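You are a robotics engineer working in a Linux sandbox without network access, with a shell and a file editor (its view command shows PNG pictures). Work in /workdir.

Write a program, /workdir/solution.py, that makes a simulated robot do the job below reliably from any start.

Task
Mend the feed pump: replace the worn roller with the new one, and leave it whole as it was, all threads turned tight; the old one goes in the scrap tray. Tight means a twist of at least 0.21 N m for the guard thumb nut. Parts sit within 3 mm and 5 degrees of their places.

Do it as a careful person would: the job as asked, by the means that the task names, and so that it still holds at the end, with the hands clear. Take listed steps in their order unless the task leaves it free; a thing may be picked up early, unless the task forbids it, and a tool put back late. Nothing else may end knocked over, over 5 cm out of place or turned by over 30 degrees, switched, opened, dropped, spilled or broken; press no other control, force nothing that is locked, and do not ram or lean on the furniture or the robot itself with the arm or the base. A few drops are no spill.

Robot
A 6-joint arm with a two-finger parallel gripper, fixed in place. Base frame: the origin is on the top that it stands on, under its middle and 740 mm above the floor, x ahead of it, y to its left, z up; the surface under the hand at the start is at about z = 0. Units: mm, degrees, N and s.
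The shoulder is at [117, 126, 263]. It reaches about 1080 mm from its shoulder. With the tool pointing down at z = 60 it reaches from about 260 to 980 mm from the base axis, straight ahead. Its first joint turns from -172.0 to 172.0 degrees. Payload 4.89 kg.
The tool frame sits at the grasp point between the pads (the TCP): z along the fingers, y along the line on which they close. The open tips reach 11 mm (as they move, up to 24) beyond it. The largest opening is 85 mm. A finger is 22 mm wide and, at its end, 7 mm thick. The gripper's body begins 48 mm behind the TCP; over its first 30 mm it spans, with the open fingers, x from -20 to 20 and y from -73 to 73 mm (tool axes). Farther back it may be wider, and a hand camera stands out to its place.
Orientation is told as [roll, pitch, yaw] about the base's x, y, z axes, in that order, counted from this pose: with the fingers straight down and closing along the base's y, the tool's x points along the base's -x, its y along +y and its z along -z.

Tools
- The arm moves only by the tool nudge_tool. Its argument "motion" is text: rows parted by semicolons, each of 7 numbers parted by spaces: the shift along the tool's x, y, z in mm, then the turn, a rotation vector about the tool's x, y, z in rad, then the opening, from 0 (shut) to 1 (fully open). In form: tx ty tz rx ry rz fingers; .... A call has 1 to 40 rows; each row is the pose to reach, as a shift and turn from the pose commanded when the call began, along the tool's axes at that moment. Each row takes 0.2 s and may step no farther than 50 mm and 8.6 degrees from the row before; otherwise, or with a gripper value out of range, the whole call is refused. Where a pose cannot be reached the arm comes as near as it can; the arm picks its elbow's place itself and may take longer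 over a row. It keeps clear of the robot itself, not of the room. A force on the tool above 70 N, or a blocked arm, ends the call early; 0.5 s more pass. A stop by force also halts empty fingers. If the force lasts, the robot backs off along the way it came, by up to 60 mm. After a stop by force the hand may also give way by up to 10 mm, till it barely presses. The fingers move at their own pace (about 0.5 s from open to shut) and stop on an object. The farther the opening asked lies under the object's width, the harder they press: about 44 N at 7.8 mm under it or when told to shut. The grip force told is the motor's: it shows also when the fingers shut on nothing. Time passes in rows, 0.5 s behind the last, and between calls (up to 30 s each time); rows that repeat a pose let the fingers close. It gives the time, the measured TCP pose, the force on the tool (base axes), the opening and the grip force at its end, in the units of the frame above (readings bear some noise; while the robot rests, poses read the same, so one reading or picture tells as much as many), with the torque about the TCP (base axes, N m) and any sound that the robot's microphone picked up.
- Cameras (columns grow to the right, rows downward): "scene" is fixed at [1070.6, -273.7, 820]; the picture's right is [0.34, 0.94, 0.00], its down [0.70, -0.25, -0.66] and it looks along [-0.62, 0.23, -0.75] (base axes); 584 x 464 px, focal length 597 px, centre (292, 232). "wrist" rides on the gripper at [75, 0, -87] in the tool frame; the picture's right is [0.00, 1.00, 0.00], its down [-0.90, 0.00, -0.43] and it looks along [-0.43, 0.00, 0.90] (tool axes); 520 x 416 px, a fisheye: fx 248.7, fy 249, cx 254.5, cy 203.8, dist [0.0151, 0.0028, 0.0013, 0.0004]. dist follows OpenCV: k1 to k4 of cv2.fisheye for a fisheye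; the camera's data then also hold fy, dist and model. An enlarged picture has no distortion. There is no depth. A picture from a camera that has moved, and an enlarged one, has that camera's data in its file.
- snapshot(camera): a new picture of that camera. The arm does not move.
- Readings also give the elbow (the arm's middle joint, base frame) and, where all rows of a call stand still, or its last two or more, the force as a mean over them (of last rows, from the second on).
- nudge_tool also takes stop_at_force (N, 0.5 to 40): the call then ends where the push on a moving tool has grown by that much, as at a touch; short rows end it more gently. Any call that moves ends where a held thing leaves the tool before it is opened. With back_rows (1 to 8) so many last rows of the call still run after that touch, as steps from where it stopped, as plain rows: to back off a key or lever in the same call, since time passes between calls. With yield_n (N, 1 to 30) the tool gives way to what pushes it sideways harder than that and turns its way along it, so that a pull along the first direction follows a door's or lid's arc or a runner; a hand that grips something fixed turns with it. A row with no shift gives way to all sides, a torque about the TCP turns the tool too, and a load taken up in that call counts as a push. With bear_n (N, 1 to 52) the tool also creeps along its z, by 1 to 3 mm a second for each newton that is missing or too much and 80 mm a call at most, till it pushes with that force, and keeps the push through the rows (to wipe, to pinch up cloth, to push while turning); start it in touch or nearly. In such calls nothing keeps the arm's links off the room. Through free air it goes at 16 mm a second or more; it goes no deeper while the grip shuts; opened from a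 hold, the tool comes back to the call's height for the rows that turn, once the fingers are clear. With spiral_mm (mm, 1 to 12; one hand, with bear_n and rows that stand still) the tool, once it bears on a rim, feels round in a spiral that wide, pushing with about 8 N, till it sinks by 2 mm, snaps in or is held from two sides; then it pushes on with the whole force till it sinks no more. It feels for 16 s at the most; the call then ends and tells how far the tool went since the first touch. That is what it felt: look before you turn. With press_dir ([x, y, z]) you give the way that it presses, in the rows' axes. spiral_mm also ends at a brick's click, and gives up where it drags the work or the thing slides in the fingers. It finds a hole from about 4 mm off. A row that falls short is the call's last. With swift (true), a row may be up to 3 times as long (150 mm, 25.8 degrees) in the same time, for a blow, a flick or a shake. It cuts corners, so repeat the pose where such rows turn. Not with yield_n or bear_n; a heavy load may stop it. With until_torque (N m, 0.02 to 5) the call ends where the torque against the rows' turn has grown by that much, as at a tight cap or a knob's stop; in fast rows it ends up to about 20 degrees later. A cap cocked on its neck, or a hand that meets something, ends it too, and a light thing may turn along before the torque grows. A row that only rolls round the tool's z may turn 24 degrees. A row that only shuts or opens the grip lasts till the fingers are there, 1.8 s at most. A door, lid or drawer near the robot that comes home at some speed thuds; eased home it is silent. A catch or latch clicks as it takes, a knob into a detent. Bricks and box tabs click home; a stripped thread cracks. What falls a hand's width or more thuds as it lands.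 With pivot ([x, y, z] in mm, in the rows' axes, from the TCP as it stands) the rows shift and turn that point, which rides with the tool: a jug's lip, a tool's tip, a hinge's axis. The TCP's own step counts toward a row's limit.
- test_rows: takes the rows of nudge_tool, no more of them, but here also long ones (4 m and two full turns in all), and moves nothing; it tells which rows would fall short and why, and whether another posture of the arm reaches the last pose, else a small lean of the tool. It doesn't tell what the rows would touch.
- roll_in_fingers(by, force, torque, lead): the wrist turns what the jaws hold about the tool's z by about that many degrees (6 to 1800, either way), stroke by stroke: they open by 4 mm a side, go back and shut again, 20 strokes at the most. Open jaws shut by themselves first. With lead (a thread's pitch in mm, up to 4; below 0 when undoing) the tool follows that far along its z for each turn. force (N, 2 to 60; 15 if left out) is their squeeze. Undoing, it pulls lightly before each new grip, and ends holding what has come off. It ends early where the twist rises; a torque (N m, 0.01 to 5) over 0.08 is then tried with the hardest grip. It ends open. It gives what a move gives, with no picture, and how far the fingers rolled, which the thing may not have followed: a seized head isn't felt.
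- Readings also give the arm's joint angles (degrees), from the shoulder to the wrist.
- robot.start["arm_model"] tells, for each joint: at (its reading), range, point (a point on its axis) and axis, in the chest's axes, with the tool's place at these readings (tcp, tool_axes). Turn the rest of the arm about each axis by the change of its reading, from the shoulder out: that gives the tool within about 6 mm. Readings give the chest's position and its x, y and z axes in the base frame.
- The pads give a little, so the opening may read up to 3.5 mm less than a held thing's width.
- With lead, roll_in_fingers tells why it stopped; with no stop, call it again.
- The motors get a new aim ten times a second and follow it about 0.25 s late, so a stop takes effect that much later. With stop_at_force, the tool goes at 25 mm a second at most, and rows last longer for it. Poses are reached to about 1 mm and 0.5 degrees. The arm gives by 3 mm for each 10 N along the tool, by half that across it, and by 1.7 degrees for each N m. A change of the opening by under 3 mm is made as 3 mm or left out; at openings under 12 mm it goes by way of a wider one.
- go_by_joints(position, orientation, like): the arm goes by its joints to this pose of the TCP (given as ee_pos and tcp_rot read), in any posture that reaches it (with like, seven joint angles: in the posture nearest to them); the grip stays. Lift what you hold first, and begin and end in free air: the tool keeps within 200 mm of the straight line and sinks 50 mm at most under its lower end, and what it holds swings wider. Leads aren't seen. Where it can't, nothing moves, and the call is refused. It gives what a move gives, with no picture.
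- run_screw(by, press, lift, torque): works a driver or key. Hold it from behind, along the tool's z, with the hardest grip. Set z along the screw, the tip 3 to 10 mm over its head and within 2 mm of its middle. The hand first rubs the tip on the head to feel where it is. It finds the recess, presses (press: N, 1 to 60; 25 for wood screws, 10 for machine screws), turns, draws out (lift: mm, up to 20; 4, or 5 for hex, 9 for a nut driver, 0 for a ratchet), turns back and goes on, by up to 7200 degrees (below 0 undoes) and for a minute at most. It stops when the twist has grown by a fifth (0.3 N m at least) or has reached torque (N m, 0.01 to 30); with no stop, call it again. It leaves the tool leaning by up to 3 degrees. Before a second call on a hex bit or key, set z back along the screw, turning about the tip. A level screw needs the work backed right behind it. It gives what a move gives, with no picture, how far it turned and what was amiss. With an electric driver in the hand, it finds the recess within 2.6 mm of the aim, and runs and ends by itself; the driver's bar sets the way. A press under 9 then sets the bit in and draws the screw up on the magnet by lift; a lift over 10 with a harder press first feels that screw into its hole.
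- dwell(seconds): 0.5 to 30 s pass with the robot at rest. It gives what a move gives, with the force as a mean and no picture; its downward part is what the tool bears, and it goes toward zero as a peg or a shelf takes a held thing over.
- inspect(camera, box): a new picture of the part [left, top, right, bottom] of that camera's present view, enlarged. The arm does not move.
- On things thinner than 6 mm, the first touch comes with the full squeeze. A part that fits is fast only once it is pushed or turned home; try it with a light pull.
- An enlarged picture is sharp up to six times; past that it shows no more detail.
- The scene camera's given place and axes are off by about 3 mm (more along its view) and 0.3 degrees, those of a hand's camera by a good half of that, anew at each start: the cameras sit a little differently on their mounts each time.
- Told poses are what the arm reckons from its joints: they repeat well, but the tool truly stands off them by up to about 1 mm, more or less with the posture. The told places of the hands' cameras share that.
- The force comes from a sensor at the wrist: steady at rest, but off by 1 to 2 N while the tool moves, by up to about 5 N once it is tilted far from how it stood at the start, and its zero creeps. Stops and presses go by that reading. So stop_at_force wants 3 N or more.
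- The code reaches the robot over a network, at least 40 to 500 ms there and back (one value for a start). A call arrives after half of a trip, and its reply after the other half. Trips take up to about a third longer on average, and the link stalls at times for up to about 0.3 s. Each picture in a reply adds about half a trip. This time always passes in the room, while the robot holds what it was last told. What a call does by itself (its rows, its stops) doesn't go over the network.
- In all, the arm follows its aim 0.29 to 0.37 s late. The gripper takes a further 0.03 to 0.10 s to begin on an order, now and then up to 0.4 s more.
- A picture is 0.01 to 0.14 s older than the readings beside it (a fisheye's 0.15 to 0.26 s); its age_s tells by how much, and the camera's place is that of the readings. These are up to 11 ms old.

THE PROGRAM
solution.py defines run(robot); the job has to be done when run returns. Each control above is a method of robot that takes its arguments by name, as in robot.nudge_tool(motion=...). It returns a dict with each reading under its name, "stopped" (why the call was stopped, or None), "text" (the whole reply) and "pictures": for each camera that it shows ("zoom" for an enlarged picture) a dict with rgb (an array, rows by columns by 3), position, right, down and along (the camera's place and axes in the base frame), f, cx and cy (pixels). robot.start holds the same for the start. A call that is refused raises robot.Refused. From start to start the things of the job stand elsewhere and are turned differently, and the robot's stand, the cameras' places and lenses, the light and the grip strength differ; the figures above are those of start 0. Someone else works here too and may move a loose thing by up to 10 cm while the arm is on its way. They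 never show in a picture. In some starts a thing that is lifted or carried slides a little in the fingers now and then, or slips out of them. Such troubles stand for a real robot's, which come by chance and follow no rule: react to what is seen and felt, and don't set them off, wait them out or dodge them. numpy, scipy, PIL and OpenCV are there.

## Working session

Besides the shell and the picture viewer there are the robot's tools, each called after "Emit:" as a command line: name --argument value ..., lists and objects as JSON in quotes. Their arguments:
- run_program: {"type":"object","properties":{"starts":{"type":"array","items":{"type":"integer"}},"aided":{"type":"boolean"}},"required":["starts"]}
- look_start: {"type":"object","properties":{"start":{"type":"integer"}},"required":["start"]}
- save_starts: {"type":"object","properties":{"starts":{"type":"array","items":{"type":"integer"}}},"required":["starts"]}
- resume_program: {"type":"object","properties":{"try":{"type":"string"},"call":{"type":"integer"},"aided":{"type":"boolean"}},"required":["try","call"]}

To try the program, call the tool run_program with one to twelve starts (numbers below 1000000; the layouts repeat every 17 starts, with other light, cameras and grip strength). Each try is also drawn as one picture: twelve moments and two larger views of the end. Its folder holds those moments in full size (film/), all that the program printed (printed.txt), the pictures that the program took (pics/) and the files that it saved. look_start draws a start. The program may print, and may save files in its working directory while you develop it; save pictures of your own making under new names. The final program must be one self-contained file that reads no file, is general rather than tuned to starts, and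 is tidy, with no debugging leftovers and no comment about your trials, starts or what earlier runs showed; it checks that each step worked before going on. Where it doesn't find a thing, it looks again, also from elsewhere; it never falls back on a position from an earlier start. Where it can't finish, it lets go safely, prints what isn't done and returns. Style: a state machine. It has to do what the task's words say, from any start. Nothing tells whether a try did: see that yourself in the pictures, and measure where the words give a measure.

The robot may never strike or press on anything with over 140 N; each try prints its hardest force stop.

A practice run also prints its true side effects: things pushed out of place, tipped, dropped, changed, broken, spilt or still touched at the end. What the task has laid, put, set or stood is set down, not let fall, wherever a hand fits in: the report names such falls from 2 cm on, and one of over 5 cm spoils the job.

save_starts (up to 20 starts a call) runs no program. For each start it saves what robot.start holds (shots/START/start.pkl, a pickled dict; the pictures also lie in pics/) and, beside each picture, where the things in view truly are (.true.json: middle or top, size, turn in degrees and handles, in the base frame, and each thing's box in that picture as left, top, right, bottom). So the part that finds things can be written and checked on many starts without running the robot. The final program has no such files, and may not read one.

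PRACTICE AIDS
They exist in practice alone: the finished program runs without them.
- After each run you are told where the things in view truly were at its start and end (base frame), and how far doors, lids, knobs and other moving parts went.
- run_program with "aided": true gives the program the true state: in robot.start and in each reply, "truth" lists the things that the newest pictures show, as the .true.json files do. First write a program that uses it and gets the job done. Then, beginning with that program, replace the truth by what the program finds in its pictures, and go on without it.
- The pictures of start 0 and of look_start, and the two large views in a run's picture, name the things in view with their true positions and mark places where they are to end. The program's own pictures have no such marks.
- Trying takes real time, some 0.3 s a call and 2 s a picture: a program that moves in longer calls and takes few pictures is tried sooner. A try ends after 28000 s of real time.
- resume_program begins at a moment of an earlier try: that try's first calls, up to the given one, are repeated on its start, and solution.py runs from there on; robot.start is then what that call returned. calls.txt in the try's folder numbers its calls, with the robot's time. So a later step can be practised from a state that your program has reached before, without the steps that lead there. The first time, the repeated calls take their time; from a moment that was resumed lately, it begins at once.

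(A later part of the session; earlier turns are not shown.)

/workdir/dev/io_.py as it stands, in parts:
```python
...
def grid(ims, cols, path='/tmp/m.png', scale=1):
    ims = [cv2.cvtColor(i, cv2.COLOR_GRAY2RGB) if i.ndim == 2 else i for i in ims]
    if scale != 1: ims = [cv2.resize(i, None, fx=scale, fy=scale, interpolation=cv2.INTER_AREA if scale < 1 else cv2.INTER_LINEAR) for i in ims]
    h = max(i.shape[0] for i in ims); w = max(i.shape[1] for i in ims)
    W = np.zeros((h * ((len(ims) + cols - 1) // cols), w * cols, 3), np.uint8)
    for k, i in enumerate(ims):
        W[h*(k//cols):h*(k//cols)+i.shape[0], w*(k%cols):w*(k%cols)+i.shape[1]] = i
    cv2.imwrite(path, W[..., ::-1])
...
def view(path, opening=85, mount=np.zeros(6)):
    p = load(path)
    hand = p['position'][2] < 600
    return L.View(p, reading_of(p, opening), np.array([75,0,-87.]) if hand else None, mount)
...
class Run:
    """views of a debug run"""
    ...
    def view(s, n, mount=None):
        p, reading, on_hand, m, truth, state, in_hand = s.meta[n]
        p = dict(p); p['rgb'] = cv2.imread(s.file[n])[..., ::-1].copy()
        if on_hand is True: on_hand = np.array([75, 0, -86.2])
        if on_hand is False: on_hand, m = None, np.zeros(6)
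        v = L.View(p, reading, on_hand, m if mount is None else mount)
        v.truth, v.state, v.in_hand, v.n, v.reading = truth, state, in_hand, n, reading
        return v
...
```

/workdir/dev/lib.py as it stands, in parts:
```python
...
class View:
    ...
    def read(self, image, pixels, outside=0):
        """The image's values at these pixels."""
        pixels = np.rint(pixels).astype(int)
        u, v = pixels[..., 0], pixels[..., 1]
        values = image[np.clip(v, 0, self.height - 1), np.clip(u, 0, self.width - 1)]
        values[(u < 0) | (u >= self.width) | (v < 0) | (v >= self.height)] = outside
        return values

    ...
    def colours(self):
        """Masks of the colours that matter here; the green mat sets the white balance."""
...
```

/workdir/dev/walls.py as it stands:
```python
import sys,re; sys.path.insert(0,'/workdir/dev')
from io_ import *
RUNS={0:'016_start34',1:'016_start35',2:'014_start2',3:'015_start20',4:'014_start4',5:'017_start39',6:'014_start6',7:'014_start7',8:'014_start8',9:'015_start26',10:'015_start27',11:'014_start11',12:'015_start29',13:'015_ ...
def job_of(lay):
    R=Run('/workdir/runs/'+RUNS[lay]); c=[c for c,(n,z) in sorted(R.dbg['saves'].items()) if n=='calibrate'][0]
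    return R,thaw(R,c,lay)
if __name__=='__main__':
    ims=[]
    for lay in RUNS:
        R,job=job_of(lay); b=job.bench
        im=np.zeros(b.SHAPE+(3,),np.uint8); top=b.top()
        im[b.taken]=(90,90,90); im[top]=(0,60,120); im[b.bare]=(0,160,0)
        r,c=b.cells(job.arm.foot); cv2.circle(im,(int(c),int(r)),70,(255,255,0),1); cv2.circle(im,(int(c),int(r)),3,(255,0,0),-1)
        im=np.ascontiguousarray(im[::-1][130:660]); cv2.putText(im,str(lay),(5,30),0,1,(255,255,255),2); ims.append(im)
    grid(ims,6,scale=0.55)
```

```bash
cd /workdir; grep -n "" runs/027_start2055/log.txt | sed -n '/c5[0-9] /,/c109 /p' | grep -vE "fit#.*match 0\.[0-4]" | cut -c1-230 | head -110
```

```text
99:    c51 t110 n10  p[402.0, -294.8, 192.1] r[0.0, 0.1, 45.0] F[1.0, 1.4, -0.7] Tz -0.01 w28.3 j6 -103 
100:      truth thumb nut[402, -294, 173]/18/0
101:DROP ('thumb nut 1', True)
102:    c53 t112 n3  p[402.1, -294.3, 67.6] r[0.1, 0.0, 45.1] F[0.4, 0.7, -0.2] Tz 0.00 w36.5 j6 -103 heard: thud
103:    c54 t114 n1  p[402.1, -294.3, 67.5] r[0.0, 0.0, 45.0] F[0.6, 0.8, -0.2] Tz 0.01 w0.0 j6 -103 
104:>> the thumb nut 1 has left the fingers
105:STATE retrieve thumb nut 1 c54 cpu 9
106:    c55 t116 n6  p[402.3, -293.4, 191.7] r[-0.2, 0.0, 45.1] F[0.4, 0.6, -0.8] Tz -0.01 w85.2 j6 -103 
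107:STATE find_again thumb nut 1 c55 cpu 9
108:      truth thumb nut[392, -317, 8]/63/180
109:    c57 t119 n11  p[387.6, -244.6, 379.4] r[-0.4, -0.2, -36.3] F[0.4, 0.9, -1.0] Tz -0.01 w85.2 j6 -19 
112:      fit#69 nut pic59 match 0.86 seen 1.00 p [ 392.  -316.4    0.1] yaw 0.5 tilt 0.0 moved [0.1 0.2 0. ] 
113:      fit#70 nut pic59 match 0.85 seen 1.00 p [ 392.  -316.4    0.1] yaw 0.5 tilt 0.0 moved [0. 0. 0.] 
116:      fit#73 nut pic59 match 0.83 seen 1.00 p [ 392.7 -317.8   16. ] yaw -177.7 tilt 180.0 moved [ 0.1  0.  -0. ] 
117:      fit#74 nut pic59 match 0.83 seen 1.00 p [ 392.7 -317.8   16. ] yaw -177.7 tilt 180.0 moved [-0.  0.  0.] 
134:    c62 t124 n5  p[391.8, -312.8, 249.3] r[-0.1, -0.1, -40.5] F[0.4, 1.4, -0.4] Tz 0.01 w85.2 j6 -20 
135:    c64 t127 n8  p[391.6, -313.3, 199.2] r[0.1, -0.2, -130.5] F[-0.3, 0.6, -0.1] Tz 0.02 w85.2 j6 70 
136:    c66 t129 n7  p[391.7, -313.7, 199.4] r[0.1, -0.2, 139.3] F[0.5, 0.8, 0.0] Tz 0.01 w85.2 j6 160 
140:      fit#94 nut pic67 match 0.70 seen 1.00 p [ 393.3 -318.7    0.1] yaw -0.2 tilt 0.0 moved [ 0.2 -0.2  0. ] 
141:      fit#95 nut pic63 match 0.72 seen 1.00 p [ 392.5 -317.9   -4. ] yaw -1.5 tilt 0.2 moved [-0.5  0.6 -4.2] 
142:      fit#96 nut pic63 match 0.71 seen 1.00 p [ 392.5 -317.8   -4. ] yaw -1.5 tilt 0.2 moved [0.1 0.2 0. ] 
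143:      fit#97 nut pic65 match 0.70 seen 1.00 p [ 392.5 -318.    -4. ] yaw -1.5 tilt 0.2 moved [ 0.1 -0.   0. ] 
144:      fit#98 nut pic67 match 0.79 seen 1.00 p [ 392.4 -318.    -4. ] yaw -1.5 tilt 0.2 moved [-0. -0.  0.] 
149:      fit#103 nut pic63 match 0.51 seen 1.00 p [ 395.1 -319.    -1.3] yaw -143.1 tilt 11.9 moved [-1.8  4.6 -5.8] 
150:      fit#104 nut pic63 match 0.55 seen 1.00 p [ 395.2 -319.    -1.3] yaw -143.1 tilt 11.9 moved [ 0.1 -0.   0. ] 
152:      fit#106 nut pic67 match 0.65 seen 1.00 p [ 395.  -319.    -1.3] yaw -143.1 tilt 11.9 moved [-0.1 -0.   0. ] 
161:      fit#115 nut pic63 match 0.66 seen 1.00 p [ 392.4 -317.9   16. ] yaw -177.1 tilt 180.0 moved [ 0.  0. -0.] 
162:      fit#116 nut pic63 match 0.71 seen 1.00 p [ 392.7 -317.8   16. ] yaw -177.1 tilt 180.0 moved [0.3 0.1 0. ] 
163:      fit#117 nut pic65 match 0.66 seen 1.00 p [ 392.4 -318.    16. ] yaw -177.1 tilt 180.0 moved [ 0.  -0.1  0. ] 
164:      fit#118 nut pic67 match 0.75 seen 1.00 p [ 392.3 -317.8   16. ] yaw -177.1 tilt 180.0 moved [-0.1  0.1  0. ] 
165:      fit#119 nut pic63 match 0.72 seen 1.00 p [ 392.5 -317.9   16.7] yaw -179.2 tilt 179.6 moved [0.1 0.1 0.7] 
166:      fit#120 nut pic63 match 0.74 seen 1.00 p [ 392.6 -317.7   16.7] yaw -179.2 tilt 179.6 moved [0.1 0.2 0. ] 
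167:      fit#121 nut pic65 match 0.69 seen 1.00 p [ 392.5 -317.9   16.7] yaw -179.2 tilt 179.6 moved [ 0. -0.  0.] 
168:      fit#122 nut pic67 match 0.81 seen 1.00 p [ 392.4 -317.9   16.7] yaw -179.2 tilt 179.6 moved [-0.  -0.1  0. ] 
169:FOUND thumb nut 1 [ 392.4 -317.9    5.5] tilt 180 yaw -177
170:STATE fetch thumb nut 1 c67 cpu 13
171:    c69 t134 n3  p[392.6, -317.5, 191.5] r[0.1, -0.2, 152.6] F[0.3, 1.1, -0.3] Tz 0.01 w42.7 j6 147 
172:      fit#123 nut pic71 match 0.75 seen 1.00 p [ 392.7 -317.3   16. ] yaw -177.1 tilt 180.0 moved [ 0.3 -0.4  0. ] 
173:    c72 t137 n9  p[415.1, -328.4, 52.8] r[0.2, -32.0, 152.7] F[1.5, 1.9, 0.5] Tz 0.17 w42.7 j6 158 
174:      fit#124 nut pic73 match 0.84 seen 1.00 p [ 392.5 -317.4   16. ] yaw -177.1 tilt 180.0 moved [ 0.1 -0.1  0. ] 
175:    c74 t139 n2  p[415.1, -328.4, 53.0] r[0.2, -32.0, 152.7] F[1.7, 1.9, 0.8] Tz 0.18 w42.7 j6 158 
176:    c75 t141 n7 {'stop_at_force': 6} p[400.6, -322.3, 27.0] r[0.2, -32.0, 152.7] F[1.9, 1.7, 0.2] Tz 0.17 w42.7 j6 158 
177:    c76 t143 n1  p[400.5, -322.3, 27.1] r[0.2, -32.0, 152.7] F[1.8, 2.0, 0.3] Tz 0.18 w30.0 j6 158 
178:STATE park thumb nut 1 c76 cpu 14
179:      truth thumb nut[392, -318, 8]/63/180
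180:    c78 t150 n26  p[346.4, -217.8, 191.4] r[0.3, 58.0, -135.2] F[1.1, 1.6, -1.9] Tz -0.05 w28.8 j6 29 
181:      truth thumb nut[360, -204, 181]/136/90
182:    c80 t152 n4  p[346.3, -217.5, 63.4] r[-0.2, 57.8, -135.4] F[0.7, 2.0, -1.0] Tz -0.10 w28.8 j6 29 
183:      truth thumb nut[360, -204, 53]/136/90
184:      fit#125 nut pic81 match 0.94 seen 0.78 p [ 354.5 -209.6   53. ] yaw -134.9 tilt 90.2 moved [ 0.4  0.1 -1.1] 
185:      fit#126 nut pic81 match 0.94 seen 0.78 p [ 354.6 -209.6   52.8] yaw -134.9 tilt 90.2 moved [-0.8 -1.2  3.3] 
187:      fit#128 nut pic81 match 0.93 seen 0.78 p [ 354.5 -209.7   53.2] yaw -134.9 tilt 90.2 moved [ 1.6  1.2 -5.6] 
188:      fit#129 nut pic81 match 0.94 seen 0.78 p [ 354.6 -209.6   52.8] yaw -134.8 tilt 90.5 moved [ 0.5  0.1 -1.2] 
190:      fit#131 nut pic81 match 0.64 seen 0.78 p [ 354.8 -209.5   52.5] yaw -135.4 tilt 89.4 moved [ 0.5 -0.  -1.4] 
193:      fit#134 nut pic81 match 0.94 seen 0.78 p [ 354.7 -209.5   52.5] yaw -134.7 tilt 90.7 moved [-0.7 -1.1  3. ] 
194:      fit#135 nut pic81 match 0.94 seen 0.78 p [ 354.7 -209.5   52.5] yaw -134.6 tilt 90.7 moved [-0.9 -1.3  2.2] 
195:      fit#136 nut pic81 match 0.51 seen 0.79 p [ 356.  -208.    50.3] yaw -138.9 tilt 83.3 moved [ 0.  -0.1  0.2] 
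198:    c82 t154 n2  p[346.1, -217.8, 37.9] r[-0.1, 57.8, -135.4] F[0.4, 2.4, -1.0] Tz -0.16 w28.8 j6 29 
199:    c83 t156 n7 {'stop_at_force': 4} p[346.1, -217.6, 24.8] r[-0.2, 57.9, -135.4] F[0.4, 2.2, -0.1] Tz -0.09 w28.8 j6 29 stopped in row 7: FORCE; LINE
200:    c84 t158 n1  p[346.1, -217.6, 24.8] r[-0.2, 57.9, -135.4] F[0.7, 1.9, -0.7] Tz -0.08 w40.8 j6 29 
201:    c85 t159 n2  p[346.1, -218.0, 54.7] r[-0.2, 57.8, -135.4] F[1.0, 2.2, -1.4] Tz -0.10 w40.8 j6 29 
202:STATE fetch thumb nut 1 c85 cpu 15
203:      truth thumb nut[358, -203, 14]/136/90
204:    c87 t163 n12  p[354.6, -210.3, 192.3] r[0.0, -0.1, -135.0] F[-0.2, 0.8, -0.9] Tz 0.01 w43.9 j6 78 
205:      fit#139 nut pic89 match 0.82 seen 1.00 p [ 353.1 -208.6   15. ] yaw -133.7 tilt 90.1 moved [-0.3  0.1  0. ] 
206:    c90 t166 n8  p[360.8, -182.2, 60.1] r[15.6, -13.6, -137.5] F[0.5, 0.2, -0.2] Tz -0.02 w43.7 j6 90 
207:      fit#140 nut pic91 match 0.61 seen 1.00 p [ 353.3 -207.3   15. ] yaw -135.0 tilt 90.1 moved [-0.4  0.1  0. ] 
208:>> the thumb nut 1 is not where it was
209:STATE find_again thumb nut 1 c91 cpu 16
210:    c93 t172 n25  p[384.0, -205.3, 379.8] r[0.0, -0.2, -30.5] F[0.8, 1.0, -1.1] Tz 0.01 w85.2 j6 -22 
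211:      fit#141 nut pic95 match 0.91 seen 1.00 p [ 352.9 -208.8   15. ] yaw 136.3 tilt 90.0 moved [-0.1  0.   0. ] 
212:      fit#142 nut pic95 match 0.90 seen 1.00 p [ 352.9 -208.8   15. ] yaw 136.3 tilt 90.0 moved [-0.  0.  0.] 
227:      fit#157 nut pic97 match 0.53 seen 1.00 p [1066.4  276.6   15. ] yaw 38.0 tilt 90.0 moved [1.3 0.7 0. ] 
228:      fit#158 nut pic97 match 0.55 seen 1.00 p [1066.4  276.6   15. ] yaw 38.0 tilt 90.0 moved [ 0. -0.  0.] 
235:    c98 t177 n4  p[361.3, -202.0, 250.0] r[-0.1, -0.1, -35.6] F[0.0, 0.7, -0.2] Tz 0.02 w85.2 j6 -20 
236:    c100 t180 n8  p[361.2, -201.9, 199.9] r[0.1, -0.2, -125.5] F[0.4, 0.7, 0.3] Tz 0.00 w85.2 j6 70 
237:    c102 t183 n7  p[361.2, -202.0, 200.0] r[0.3, 0.2, 144.3] F[0.6, 0.7, -0.1] Tz 0.00 w85.2 j6 160 
238:      fit#165 nut pic99 match 0.69 seen 1.00 p [ 352.7 -208.6   15. ] yaw 136.8 tilt 90.0 moved [ 0.  -0.1  0. ] 
239:      fit#166 nut pic99 match 0.79 seen 1.00 p [ 352.7 -208.7   15. ] yaw 136.8 tilt 90.0 moved [-0.  -0.1  0. ] 
240:      fit#167 nut pic101 match 0.74 seen 1.00 p [ 352.8 -208.7   15. ] yaw 136.8 tilt 90.0 moved [ 0.2 -0.   0. ] 
241:      fit#168 nut pic103 match 0.55 seen 1.00 p [ 352.6 -208.6   15. ] yaw 136.8 tilt 90.0 moved [-0.   0.1  0. ] 
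242:      fit#169 nut pic99 match 0.73 seen 1.00 p [ 352.7 -208.8   14.5] yaw 34.0 tilt 90.5 moved [ 0.1 -0.3 -0.5] 
243:      fit#170 nut pic99 match 0.77 seen 1.00 p [ 352.7 -208.7   14.5] yaw 34.0 tilt 90.5 moved [-0.1  0.1  0. ] 
244:      fit#171 nut pic101 match 0.78 seen 1.00 p [ 352.8 -208.8   14.5] yaw 34.0 tilt 90.5 moved [ 0. -0.  0.] 
245:      fit#172 nut pic103 match 0.63 seen 1.00 p [ 352.5 -208.6   14.5] yaw 34.0 tilt 90.5 moved [-0.2  0.2  0. ] 
270:FOUND thumb nut 1 [ 359.9 -201.    15. ] tilt 90 yaw 137
271:STATE fetch thumb nut 1 c103 cpu 20
272:    c105 t188 n7  p[352.9, -208.2, 192.4] r[0.2, -0.1, -133.1] F[0.8, 1.5, 0.4] Tz 0.00 w43.2 j6 76 
273:      fit#197 nut pic107 match 0.76 seen 1.00 p [ 353.  -208.7   15. ] yaw 136.2 tilt 90.0 moved [ 0.3 -0.1  0. ] 
274:    c108 t191 n8  p[360.4, -182.9, 60.5] r[15.4, -13.6, -137.6] F[0.0, -0.1, 0.4] Tz 0.00 w43.2 j6 90 
275:      fit#198 nut pic109 match 0.72 seen 1.00 p [ 353.2 -207.5   15. ] yaw 133.9 tilt 90.0 moved [-0.3  0.3  0. ] 
```

```bash
cd /workdir/dev; cat > /tmp/t11.py <<'E'
import sys,re; sys.path.insert(0,'/workdir/dev')
from walls import *
from lib import *
R=Run('/workdir/runs/027_start2055'); ims=[]
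log=open(R.d+'/log.txt').read()
for n in (89,91,109,723):
    v=R.view(n); c=v.colours(); im=v.rgb.astype(np.uint8).copy(); m=im.copy(); m[c['mat']]=(0,160,0); m[~v.clear]=(80,0,80)
    ims+=[cv2.resize(im,(330,330)),cv2.resize(m,(330,330))]
grid(ims,4)
E
python3 /tmp/t11.py; grep -B8 -m1 "nut 2 is not where" /workdir/runs/027_start2055/log.txt | cut -c1-200
```

```text
      fit#2067 nut pic715 match 0.26 seen 1.00 p [ 357.1 -201.3   16.9] yaw -179.6 tilt 174.8 moved [0. 0. 0.] 
      fit#2068 nut pic717 match 0.31 seen 1.00 p [ 357.1 -201.3   16.9] yaw -179.6 tilt 174.8 moved [-0. -0.  0.] 
FOUND thumb nut 2 [ 360.  -201.1   15. ] tilt 90 yaw 137
STATE fetch thumb nut 2 c717 cpu 319
    c719 t1154 n7  p[353.3, -208.7, 191.8] r[0.1, 0.2, -133.4] F[-0.1, 0.8, -0.7] Tz -0.01 w42.7 j6 76 
      fit#2069 nut pic721 match 0.82 seen 1.00 p [ 352.8 -208.5   15. ] yaw 136.2 tilt 90.0 moved [0.  0.2 0. ] 
    c722 t1157 n7  p[369.6, -191.1, 60.3] r[0.2, -13.9, -134.0] F[0.0, -0.1, -0.2] Tz 0.00 w42.7 j6 90 
      fit#2070 nut pic723 match 0.55 seen 1.00 p [ 353.8 -207.5   15. ] yaw 135.0 tilt 90.0 moved [-0.2  0.1  0. ] 
>> the thumb nut 2 is not where it was
```

View /tmp/m.png

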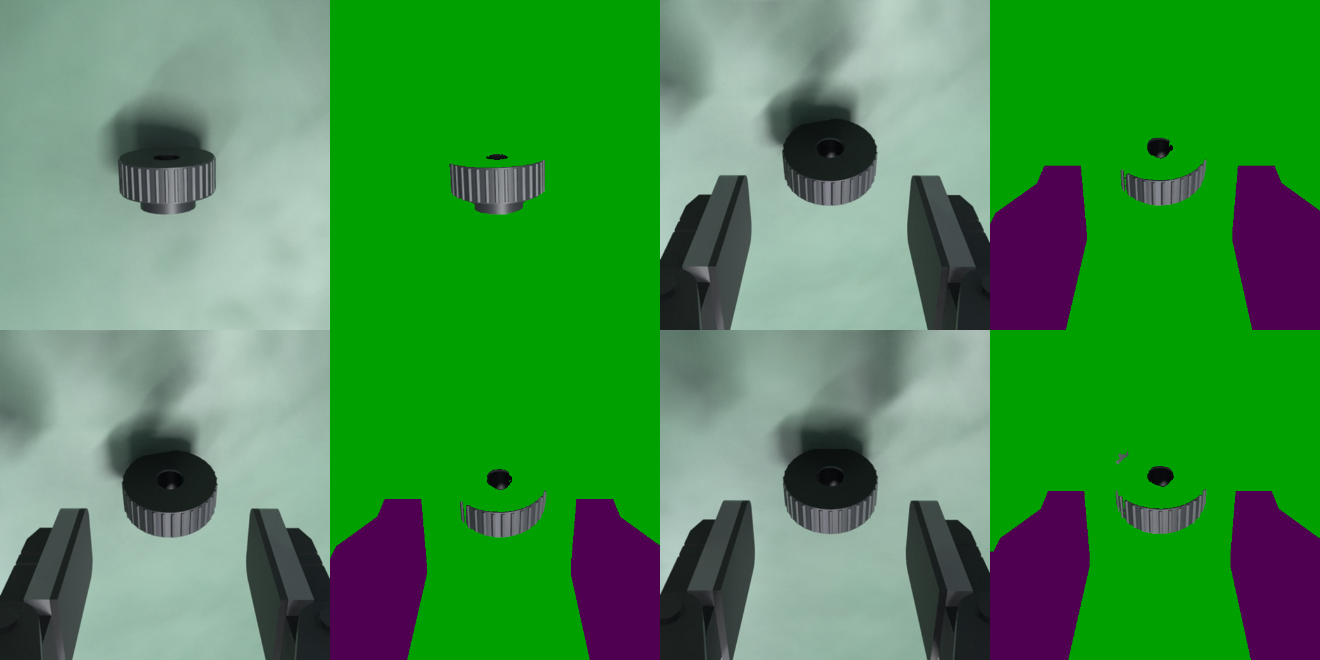

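```bash
cd /workdir; ls keep; wc -l src/*.py; cat dev/build.sh; grep -n "def stands_out" -A32 src/f_worker.py
```

```text
src015
src018
src019
v015.py
v018.py
v019.py
   99 src/a_head.py
  129 src/b_shapes.py
  283 src/c_view.py
  282 src/d_things.py
  242 src/e_arm.py
  431 src/f_worker.py
  410 src/g_job.py
 1876 total
#!/bin/bash
cd /workdir; cat src/[a-z]_*.py > dev/lib.py
if [ "$1" = debug ]; then cat dev/lib.py dev/debug.py > solution.py; fi
if [ "$1" = drops ]; then cat dev/lib.py dev/debug.py dev/drops.py > solution.py; fi
if [ "$1" = final ]; then cp dev/lib.py solution.py; fi
81:    def stands_out(part, view, m):
82-        """Tell whether something else than the mat shows where a part is thought to be."""
83-        inside = view.cover([apply(m, s.points) for s in part.solids if s.opaque]) & view.clear
84-        return inside.any() and view.colours()["mat"][inside].mean() < 0.6
85-
86-    def on_the_mat(self, thing, view, m):
87-        """Tell whether an overview shows mat around a thing; the drawings on the leaflet have none around them."""
88-        inside = view.cover(thing.pieces(m))
89-        ring = grown(inside, 7) & ~grown(inside, 1) & view.clear & ~Bench.covered(view, self.known(but=thing))
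90-        return ring.sum() < 20 or view.colours()["greenish"][ring].mean() > 0.4
91-
92-    def measure(self, thing, view, m, reach, yaws=(0,)):
93-        """Fit a thing that stands near the pose m; None if it does not show there."""
94-        solids = self.shape_of(thing)
95-        far = m[2, 3] < view.eye[2] - 350
96-        play = (5, 5, 3 * far, 0, 0, 5 * thing.shows_turns(m))
97-        fit = Fit([view], solids, search([view], solids, spun(m, yaws), reach)[0], play)
98-        fit.pose = at_height(fit.pose, m[2, 3])
99-        good = fit.match > GOOD_MATCH and fit.seen > 0.25
100-        return fit if good and (thing not in self.parts or self.stands_out(thing, view, fit.pose)) else None
101-
102-    def make_out(self, part, views, places):
103-        """Fit a part that lies, any way up, near one of these places (x, y, level)."""
104-        trials, tints = [], [grown(part.tint(view.colours()), 6) for view in views]
105-        for level in {place[2] for place in places}:
106-            tinted = [view.only(tint) for view, tint in zip(self.above(level, views, part), tints)]
107-            trials += [(*search(tinted, part.solids, poses, 35, whole=True), level)
108-                       for place in places if place[2] == level for poses in part.attitudes(place)]
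109-        trials.sort(key=lambda trial: -trial[1])
110-        return best_of(self.refine(part, views, m, level) for m, _, level in trials[:12])
111-
112-    def refine(self, part, views, m, level):
113-        """Fit a part that lies about so on a level; a free tilt has to match clearly better."""
```

```bash
cd /workdir; cat src/c_view.py; cat dev/io_.py
```

```text
# ---------------------------------------------------------------- pictures

class View:
    """A picture with its camera.

    For the hand camera, the socket is its place in the tool frame and the mount its
    error there: a shift and a turn in its own axes.
    """

    def __init__(self, picture, reading, socket=None, mount=np.zeros(6)):
        self.rgb = np.asarray(picture["rgb"], np.float32)
        self.height, self.width = self.rgb.shape[:2]
        self.told_axes = np.array([picture["right"], picture["down"], picture["along"]], float)
        self.focal = np.array([picture["f"], picture.get("fy", picture["f"])], float)
        self.centre = np.array([picture["cx"], picture["cy"]], float) - 0.5
        self.fisheye = picture["dist"] if picture.get("model") == "fisheye" else None
        self.tool = tool_pose(reading)
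        self.on_hand = socket is not None
        self.told_eye = apply(self.tool, socket) if self.on_hand else np.array(picture["position"], float)
        self.calibrated = np.any(mount)
        self.remount(mount)
        red, green, blue = cv2.split(cv2.GaussianBlur(self.rgb, (0, 0), 0.8))
        self.channels = cv2.merge([(red + green + blue) / 3, 3 * green - 1.5 * (red + blue), 1.5 * (blue - red)])
        self.clear = self._clear_part(reading["gripper_width"])

    def remount(self, mount):
        self.eye = self.told_eye + self.told_axes.T @ mount[:3]
        self.axes = Rotation.from_rotvec(mount[3:]).as_matrix().T @ self.told_axes

    def _clear_part(self, opening):
        """The pixels that show the room, not the hand or the lens's rim."""
        clear = np.ones((self.height, self.width), np.uint8)
        if self.on_hand:
            for piece in hand_pieces(opening):
                clear[self.cover([apply(self.tool, piece)])] = 0
            margin = int(1.0 + self.focal[0] / (130 if self.calibrated else 35))
            clear = cv2.erode(clear, np.ones((2 * margin + 1, 2 * margin + 1), np.uint8))
        if self.fisheye is not None:
            rows, columns = np.indices(clear.shape)
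            clear[np.hypot(columns - self.centre[0], rows - self.centre[1]) > 1.05 * self.focal[0]] = 0
        return clear.astype(bool)

    def project(self, points):
        local = (np.asarray(points, float) - self.eye) @ self.axes.T
        if self.fisheye is None:
            scale = 1 / np.maximum(local[..., 2], 1.0)
        else:
            radius = np.maximum(np.hypot(local[..., 0], local[..., 1]), 1e-9)
            angle = np.arctan2(radius, local[..., 2])
            scale = angle * np.polyval([*self.fisheye[::-1], 1], np.minimum(angle, 1.5) ** 2) / radius
        return self.centre + self.focal * local[..., :2] * scale[..., None]

    def pixels_per_mm(self, point):
        return self.focal[0] / np.linalg.norm(point - self.eye)

    def read(self, image, pixels, outside=0):
        """The image's values at these pixels."""
        pixels = np.rint(pixels).astype(int)
        u, v = pixels[..., 0], pixels[..., 1]
        values = image[np.clip(v, 0, self.height - 1), np.clip(u, 0, self.width - 1)]
        values[(u < 0) | (u >= self.width) | (v < 0) | (v >= self.height)] = outside
        return values

    def cover(self, pieces):
        """The pixels that convex pieces cover."""
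        mask = np.zeros((self.height, self.width), np.uint8)
        for points in pieces:
            if self.fisheye is not None and len(points) <= 300:
                corners = points[ConvexHull(points).simplices]
                points = np.vstack([points, corners.mean(axis=1)])
            pixels = np.clip(self.project(points), -4000, 4000)
            cv2.fillConvexPoly(mask, cv2.convexHull(np.rint(pixels * 8).astype(np.int32)), 1, shift=3)
        return mask.astype(bool)

    def only(self, mask):
        """The same view, within a mask."""
        view = copy.copy(self)
        view.clear = self.clear & mask
        return view

    def without(self, pieces):
        """The same view, less what convex pieces cover."""
        return self.only(~grown(self.cover(pieces), 4))

    def colours(self):
        """Masks of the colours that matter here; the green mat sets the white balance."""
        red, green, blue = cv2.split(np.log(cv2.GaussianBlur(self.rgb, (0, 0), 1.0) + 8))
        greenness, blueness, light = green - (red + blue) / 2, blue - red, (red + green + blue) / 3
        sample = self.clear & (greenness > 0.13)
        if sample.sum() < 200:
            sample = self.clear
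        greenness += 0.19 - np.median(greenness[sample])
        blueness += 0.11 - np.median(blueness[sample])
        mat = (greenness > 0.11) & (np.abs(blueness - 0.11) < 0.2)
        share = cv2.blur(mat.astype(np.float32), (41, 41))
        light -= np.where(share > 0.05, cv2.blur(light * mat, (41, 41)) / (share + 1e-6), np.median(light[sample]))
        plain = ~mat & (np.abs(blueness) < 0.25)
        masks = {"mat": mat, "blue": ~mat & (blueness > 0.24), "red": (blueness < -0.4) & (greenness < -0.15),
                 "brown": (blueness < -0.35) & (greenness >= -0.15), "dark": plain & (light < -0.25),
                 "white": plain & (light > -0.25), "greenish": greenness > 0.06}
        return {name: mask & self.clear for name, mask in masks.items()}


def grown(mask, by):
    disc = cv2.getStructuringElement(cv2.MORPH_ELLIPSE, (2 * by + 1, 2 * by + 1))
    return cv2.dilate(mask.astype(np.uint8), disc).astype(bool)


# ---------------------------------------------------------------- fitting outlines

class Outline:
    """Points along the visible outline of a thing in a view, with their outward normals."""

    def __init__(self, view, solids, m, spacing=3.0, whole=False):
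        self.view = view
        hulls = []
        for solid in solids:
            points = apply(m, solid.points)
            pixels = view.project(points)
            order = cv2.convexHull(pixels.astype(np.float32), returnPoints=False).ravel()
            hulls.append((points[order], pixels[order]))
        points, normals, owners = [], [], []
        for k, (corners, pixels) in enumerate(hulls):
            if solids[k].shade is None:
                continue
            corners, pixels = np.vstack([corners, corners[:1]]), np.vstack([pixels, pixels[:1]])
            way = np.concatenate([[0], np.cumsum(np.linalg.norm(np.diff(pixels, axis=0), axis=1))])
            marks = np.arange(spacing / 2, way[-1], max(spacing, way[-1] / 200))
            side = np.searchsorted(way, marks) - 1
            share = ((marks - way[side]) / (way[side + 1] - way[side]))[:, None]
            along = corners[side + 1] - corners[side]
            on_edge = corners[side] + share * along
            tangent = view.project(on_edge + 0.01 * along) - view.project(on_edge)
            points.append(on_edge)
            normals.append(tangent[:, ::-1] * (1, -1) / np.linalg.norm(tangent, axis=1, keepdims=True))
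            owners.append(np.full(len(marks), k))
        points, normals, owners = np.vstack(points), np.vstack(normals), np.concatenate(owners)
        pixels = view.project(points)
        keep = np.ones(len(points), bool)
        groups = np.array([s.group for s in solids])
        back = np.linalg.inv(m)
        eye, local = apply(back, view.eye), apply(back, points)
        for k, solid in enumerate(solids):
            low, high = hulls[k][1].min(axis=0) - 2, hulls[k][1].max(axis=0) + 2
            near = keep & (owners != k) & (pixels > low).all(axis=1) & (pixels < high).all(axis=1)
            kin = near & (groups[owners] == solid.group)
            if kin.any():
                keep[kin] = ~within(hulls[k][1], pixels[kin] + 1.5 * normals[kin])
            if solid.opaque and (near & ~kin).any():
                keep[near & ~kin] = ~solid.blocks(eye, local[near & ~kin])
        self.total = int(keep.sum())
        if not whole:
            keep &= view.read(view.clear, pixels - 2 * normals) & view.read(view.clear, pixels + 2 * normals)
        self.points, self.pixels, self.normals = points[keep], pixels[keep], normals[keep]
        self.groups = groups[owners[keep]]
        self.shades = np.array([solids[k].shade for k in owners[keep]], np.float32).reshape(-1, 3)

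    def slopes(self):
        """How each point moves in the picture as it moves in the room (n x 2 x 3)."""
        return np.stack([self.view.project(self.points + 0.01 * e) - self.pixels for e in np.eye(3)], axis=2) * 100

    def contrast(self, change, brightness):
        """The strength of the changes (n x m x 3) that go the way expected at each point."""
        shades = self.shades[:, None, :]
        change = np.where(shades == 0, np.abs(change), np.maximum(change * shades, 0))
        return np.linalg.norm(change, axis=2) / (brightness + 25)

    def nearest_edges(self, reach):
        """For each point: how far along its normal the best edge lies, and how strong it is."""
        steps = np.arange(-reach - 1.5, reach + 1.6, 0.5)
        tangents = self.normals[:, ::-1] * (1, -1)
        profile = 0
        for aside in (-1, 0, 1):
            at = (self.pixels + aside * tangents)[:, None, :] + steps[None, :, None] * self.normals[:, None, :]
            profile = profile + cv2.remap(self.view.channels, at.astype(np.float32), None, cv2.INTER_LINEAR,
                                          borderMode=cv2.BORDER_REPLICATE) / 3
        strength = self.contrast((profile[:, 4:] - profile[:, :-4]) / 2, profile[:, :, 0].mean(axis=1)[:, None])
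        steps, middle = steps[3:-3], strength[:, 1:-1]
        peaks = (middle >= strength[:, :-2]) & (middle > strength[:, 2:])
        best = np.argmax(peaks * np.sqrt(middle) * np.exp(-0.5 * (steps / (0.7 * reach)) ** 2), axis=1)
        rows = np.arange(len(best))
        before, top, after = strength[rows, best], strength[rows, best + 1], strength[rows, best + 2]
        offset = steps[best] + 0.25 * (before - after) / np.minimum(before - 2 * top + after, -1e-9)
        found = peaks[rows, best]
        return np.where(found, offset, 0), top * found


def within(polygon, pixels):
    sides = np.roll(polygon, -1, axis=0) - polygon
    to_point = pixels[:, None, :] - polygon
    return (sides[:, 0] * to_point[..., 1] - sides[:, 1] * to_point[..., 0] >= 0).all(axis=1)


def edge_scores(view, solids, poses, shifts, step, whole=False):
    """How well a thing's outline lies on edges, at each of these poses with each of these shifts."""
    blur = step * view.pixels_per_mm(poses[0][:3, 3])
    soft = cv2.GaussianBlur(view.channels, (0, 0), max(0.6 * blur, 0.5))
    along_u, along_v = (cv2.Sobel(soft, cv2.CV_32F, *d, scale=blur / 8) for d in ((1, 0), (0, 1)))
    layers = np.dstack([along_u, along_v, cv2.GaussianBlur(soft[..., 0], (0, 0), 4), view.clear])
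    scores = np.zeros((len(poses), len(shifts)))
    for k, m in enumerate(poses):
        line = Outline(view, solids, m, max(2.0, 2 * blur), whole)
        if len(line.points) >= 8:
            at = view.read(layers, view.project(line.points[:, None, :] + shifts))
            change = at[..., 0:3] * line.normals[:, None, :1] + at[..., 3:6] * line.normals[:, None, 1:]
            strength = np.tanh(line.contrast(change, at[..., 6]) / 0.15)
            scores[k] = np.where(at[..., 7], strength, 0.15 * whole).mean(axis=0)
    return scores


def search(views, solids, poses, reach, along=None, whole=False):
    """Slide a thing from these poses, on its level or along a line, to where its outline lies best on edges."""
    step = max(1.0 / views[0].pixels_per_mm(poses[0][:3, 3]), reach / 14)
    ticks = np.arange(-round(reach / step), round(reach / step) + 1) * step
    shifts = np.array([(x, y, 0) for x in ticks for y in ticks]) if along is None else np.outer(ticks, along)
    scores = sum(edge_scores(view, solids, poses, shifts, step, whole) for view in views)
    k, shift = np.unravel_index(scores.argmax(), scores.shape)
    return shifted(poses[k], shifts[shift]), scores[k, shift]


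# How far a fit may be expected to move a pose: x, y, z in mm, then turns about them in degrees.
LEVEL = (5, 5, 0, 0, 0, 5)
MOUNT_PLAY = (2.5, 2.5, 2.5, 0.25, 0.25, 0.25)


class Fit:
    """A thing's pose, refined till its outline lies on the edges in all views.

    The play is counted in the axes of a frame and about its origin. The match is the share
    of the outline that lies on an edge. With a mount given, the hand camera's error is fitted too.
    """

    def __init__(self, views, solids, m, play=LEVEL, frame=None, mount=None, reaches=(4, 3, 2, 2)):
        frame = pose(m[:3, 3]) if frame is None else frame
        units = np.tile([1, 1, 1] + [math.pi / 180] * 3, 2)
        spread = np.concatenate([play, MOUNT_PLAY if mount is not None else np.zeros(6)]) * units
        moved = np.concatenate([np.zeros(6), mount if mount is not None else np.zeros(6)])
        self.match, self.seen = 0.0, 0.0
        for reach in reaches:
            lines = [Outline(view, solids, m) for view in views]
            total = sum(line.total for line in lines)
            lines = [line for line in lines if len(line.points)]
            if sum(len(line.points) for line in lines) < 8:
                self.match = 0.0
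                break
            offset, strength = map(np.concatenate, zip(*(line.nearest_edges(reach) for line in lines)))
            jacobian = np.vstack([self._jacobian(line, frame) for line in lines]) * spread
            prior = np.divide(moved, spread, out=np.zeros(12), where=spread > 0)
            trust, step = np.clip(strength / 0.06 - 0.2, 0, 1), np.zeros(12)
            for width in (reach, reach / 2, reach / 3, reach / 3):
                weight = 0.5 * trust / (1 + ((offset - jacobian @ step) / width) ** 2) ** 2
                step = np.linalg.solve(jacobian.T * weight @ jacobian + np.eye(12),
                                       jacobian.T @ (weight * offset) - prior)
            good = (strength > 0.025) / (1 + ((offset - jacobian @ step) / 1.3) ** 4)
            faint = np.char.startswith(np.concatenate([line.groups for line in lines]), "mark")
            self.match, self.seen = float(np.average(good, weights=1 - 0.7 * faint)), len(good) / total
            step = step * spread
            moved += step
            m = frame @ pose(step[:3], Rotation.from_rotvec(step[3:6]).as_matrix()) @ np.linalg.inv(frame) @ m
            frame = frame @ pose(step[:3])
            if mount is not None:
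                for view in views:
                    view.remount(moved[6:])
        self.pose, self.mount = m, moved[6:]

    @staticmethod
    def _jacobian(line, frame):
        pull = np.einsum("ni,nij->nj", line.normals, line.slopes())
        view, axes = line.view, frame[:3, :3]
        return np.hstack([pull @ axes, np.cross(line.points - frame[:3, 3], pull) @ axes, -pull @ view.axes.T,
                          -np.cross(line.points - view.eye, pull) @ view.axes.T])


def agreement(views, solids, m):
    """The match of a pose in views that may each be off by a little."""
    fits = [Fit([view], solids, m, (0.5, 0.5, 0, 0, 0, 0), reaches=(3, 2)) for view in views]
    return float(np.average([fit.match for fit in fits], weights=[fit.seen + 1e-6 for fit in fits]))


def best_of(fits):
    return max(filter(None, fits), key=lambda fit: fit.match, default=None)


import json, glob, pickle, numpy as np, cv2
def load(path):
    d = json.load(open(path[:-4] + '.json'))
    d['rgb'] = cv2.imread(path)[..., ::-1].copy()
    return d
def start(i):
    return pickle.load(open(f'/workdir/shots/{i}/start.pkl', 'rb'))
def truth(i):
    return json.load(open(f'/workdir/shots/{i}/pics/000_scene.true.json'))['things'] + json.load(open(f'/workdir/shots/{i}/pics/000_wrist.true.json'))['things']
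def grid(ims, cols, path='/tmp/m.png', scale=1):
    ims = [cv2.cvtColor(i, cv2.COLOR_GRAY2RGB) if i.ndim == 2 else i for i in ims]
    if scale != 1: ims = [cv2.resize(i, None, fx=scale, fy=scale, interpolation=cv2.INTER_AREA if scale < 1 else cv2.INTER_LINEAR) for i in ims]
    h = max(i.shape[0] for i in ims); w = max(i.shape[1] for i in ims)
    W = np.zeros((h * ((len(ims) + cols - 1) // cols), w * cols, 3), np.uint8)
    for k, i in enumerate(ims):
        W[h*(k//cols):h*(k//cols)+i.shape[0], w*(k%cols):w*(k%cols)+i.shape[1]] = i
    cv2.imwrite(path, W[..., ::-1])
import lib as L
from scipy.spatial.transform import Rotation as Rot
def reading_of(p, opening):
    """tool pose from the wrist camera's told pose"""
    A = np.array([p['right'], p['down'], p['along']]).T
    s, c = 0.4305, 0.9026
    B = np.array([[0, 1, 0], [-c, 0, -s], [-s, 0, c]]).T
    R = A @ B.T
    t = np.array(p['position']) - R @ [75, 0, -87]
    return {'ee_pos': t, 'tcp_rot': Rot.from_matrix(R @ L.DOWN).as_euler('xyz', degrees=True), 'gripper_width': opening}
def view(path, opening=85, mount=np.zeros(6)):
    p = load(path)
    hand = p['position'][2] < 600
    return L.View(p, reading_of(p, opening), np.array([75,0,-87.]) if hand else None, mount)
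def draw(v, solids, m, scale=1, reach=3):
    im = v.rgb.astype(np.uint8).copy()
    im[~v.clear] = im[~v.clear] * 0.7 + np.array([50, 0, 50])
    im = cv2.resize(im, None, fx=scale, fy=scale, interpolation=cv2.INTER_CUBIC)
    if solids is None: return im
    o = L.Outline(v, solids, m)
    if len(o.points):
        off, st = o.nearest_edges(reach)
        for p, d, s in zip(o.pixels, off, st):
            col = (0, 255, 0) if abs(d) < 0.7 and s > 0.025 else (255, 255, 0) if abs(d) < 1.2 and s > .025 else (255, 0, 0)
            q = np.rint((p + .5) * scale - .5).astype(int)
            cv2.circle(im, tuple(q.tolist()), 1 if scale > 1 else 0, col, -1)
    return im
import os
class Run:
    """views of a debug run"""
    def __init__(s, d):
        s.d = d; s.dbg = pickle.load(open(d + '/dbg.pkl', 'rb')); s.meta = s.dbg['views']
        s.files = []
        for f in sorted(glob.glob(d + '/pics/*.png')):
            if f.endswith('scene.png') and '000_' in f: continue
            j = json.load(open(f[:-4] + '.json'))
            s.files.append((f, j))
        s.file = {}
        used = set()
        for n in sorted(s.meta):
            p = s.meta[n][0]
            for f, j in s.files:
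                if f not in used and np.allclose(j['position'], p['position'], atol=1e-3) and abs(j['f'] - p['f']) < 1e-2 and abs(j['cx'] - p['cx']) < 1e-2 and np.allclose(j['along'], p['along'], atol=1e-4):
                    s.file[n] = f; used.add(f); break
    def view(s, n, mount=None):
        p, reading, on_hand, m, truth, state, in_hand = s.meta[n]
        p = dict(p); p['rgb'] = cv2.imread(s.file[n])[..., ::-1].copy()
        if on_hand is True: on_hand = np.array([75, 0, -86.2])
        if on_hand is False: on_hand, m = None, np.zeros(6)
        v = L.View(p, reading, on_hand, m if mount is None else mount)
        v.truth, v.state, v.in_hand, v.n, v.reading = truth, state, in_hand, n, reading
        return v
class Fake:
    class Refused(Exception): pass
    def __init__(s, start): s.start = start
    def test_rows(s, motion): return {'text': 'every row is in reach'}
def thaw(R, call, layout):
    name, z = R.dbg['saves'][call]
    job = L.Job(Fake(start(layout)))
    by = {t.name: t for t in [job.pump, job.tray, *job.parts]}
    for n, d in z['things'].items():
        for k, v in d.items(): setattr(by[n], k, v)
    job.to_remove = [by[n] for n in z['remove']]; job.to_fit = [by[n] for n in z['fit']]
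    job.part = by.get(z['part']); job.in_hand = z['in_hand']
    job.arm.aim, job.arm.opening, job.arm.mount = z['aim'], z['opening'], z['mount']
    n = np.prod(L.Bench.SHAPE)
    job.bench.bare = np.unpackbits(z['bare'])[:n].reshape(L.Bench.SHAPE).astype(bool)
    job.bench.taken = np.unpackbits(z['taken'])[:n].reshape(L.Bench.SHAPE).astype(bool)
    job.bench.certain = np.unpackbits(z.get('certain', z['taken']))[:n].reshape(L.Bench.SHAPE).astype(bool)
    if job.worn.seat is not None:
        job.pump.solids = L.DRIVE + [s for p in L.PINS if np.linalg.norm(job.worn.seat[:2, 3] - p) > 1 for s in L.placed(L.NEW_ROLLER[:1], L.flat(*p, L.ROLLER_Z))]
    job.surveyed = True
    return job
def benchmap(job, but=None):
    h = job.bench.heights(job.known(but))
    im = np.zeros(h.shape + (3,), np.uint8)
    im[job.bench.bare] = (0, 110, 0); im[job.bench.taken] = (70, 70, 70)
    im[h > 0] = (200, 200, 0); im[h > 29] = (255, 120, 0); im[h > 50] = (0, 0, 255); im[h > 200] = (255, 0, 0)
    return np.ascontiguousarray(im[::-1][170:620, 60:400])
```

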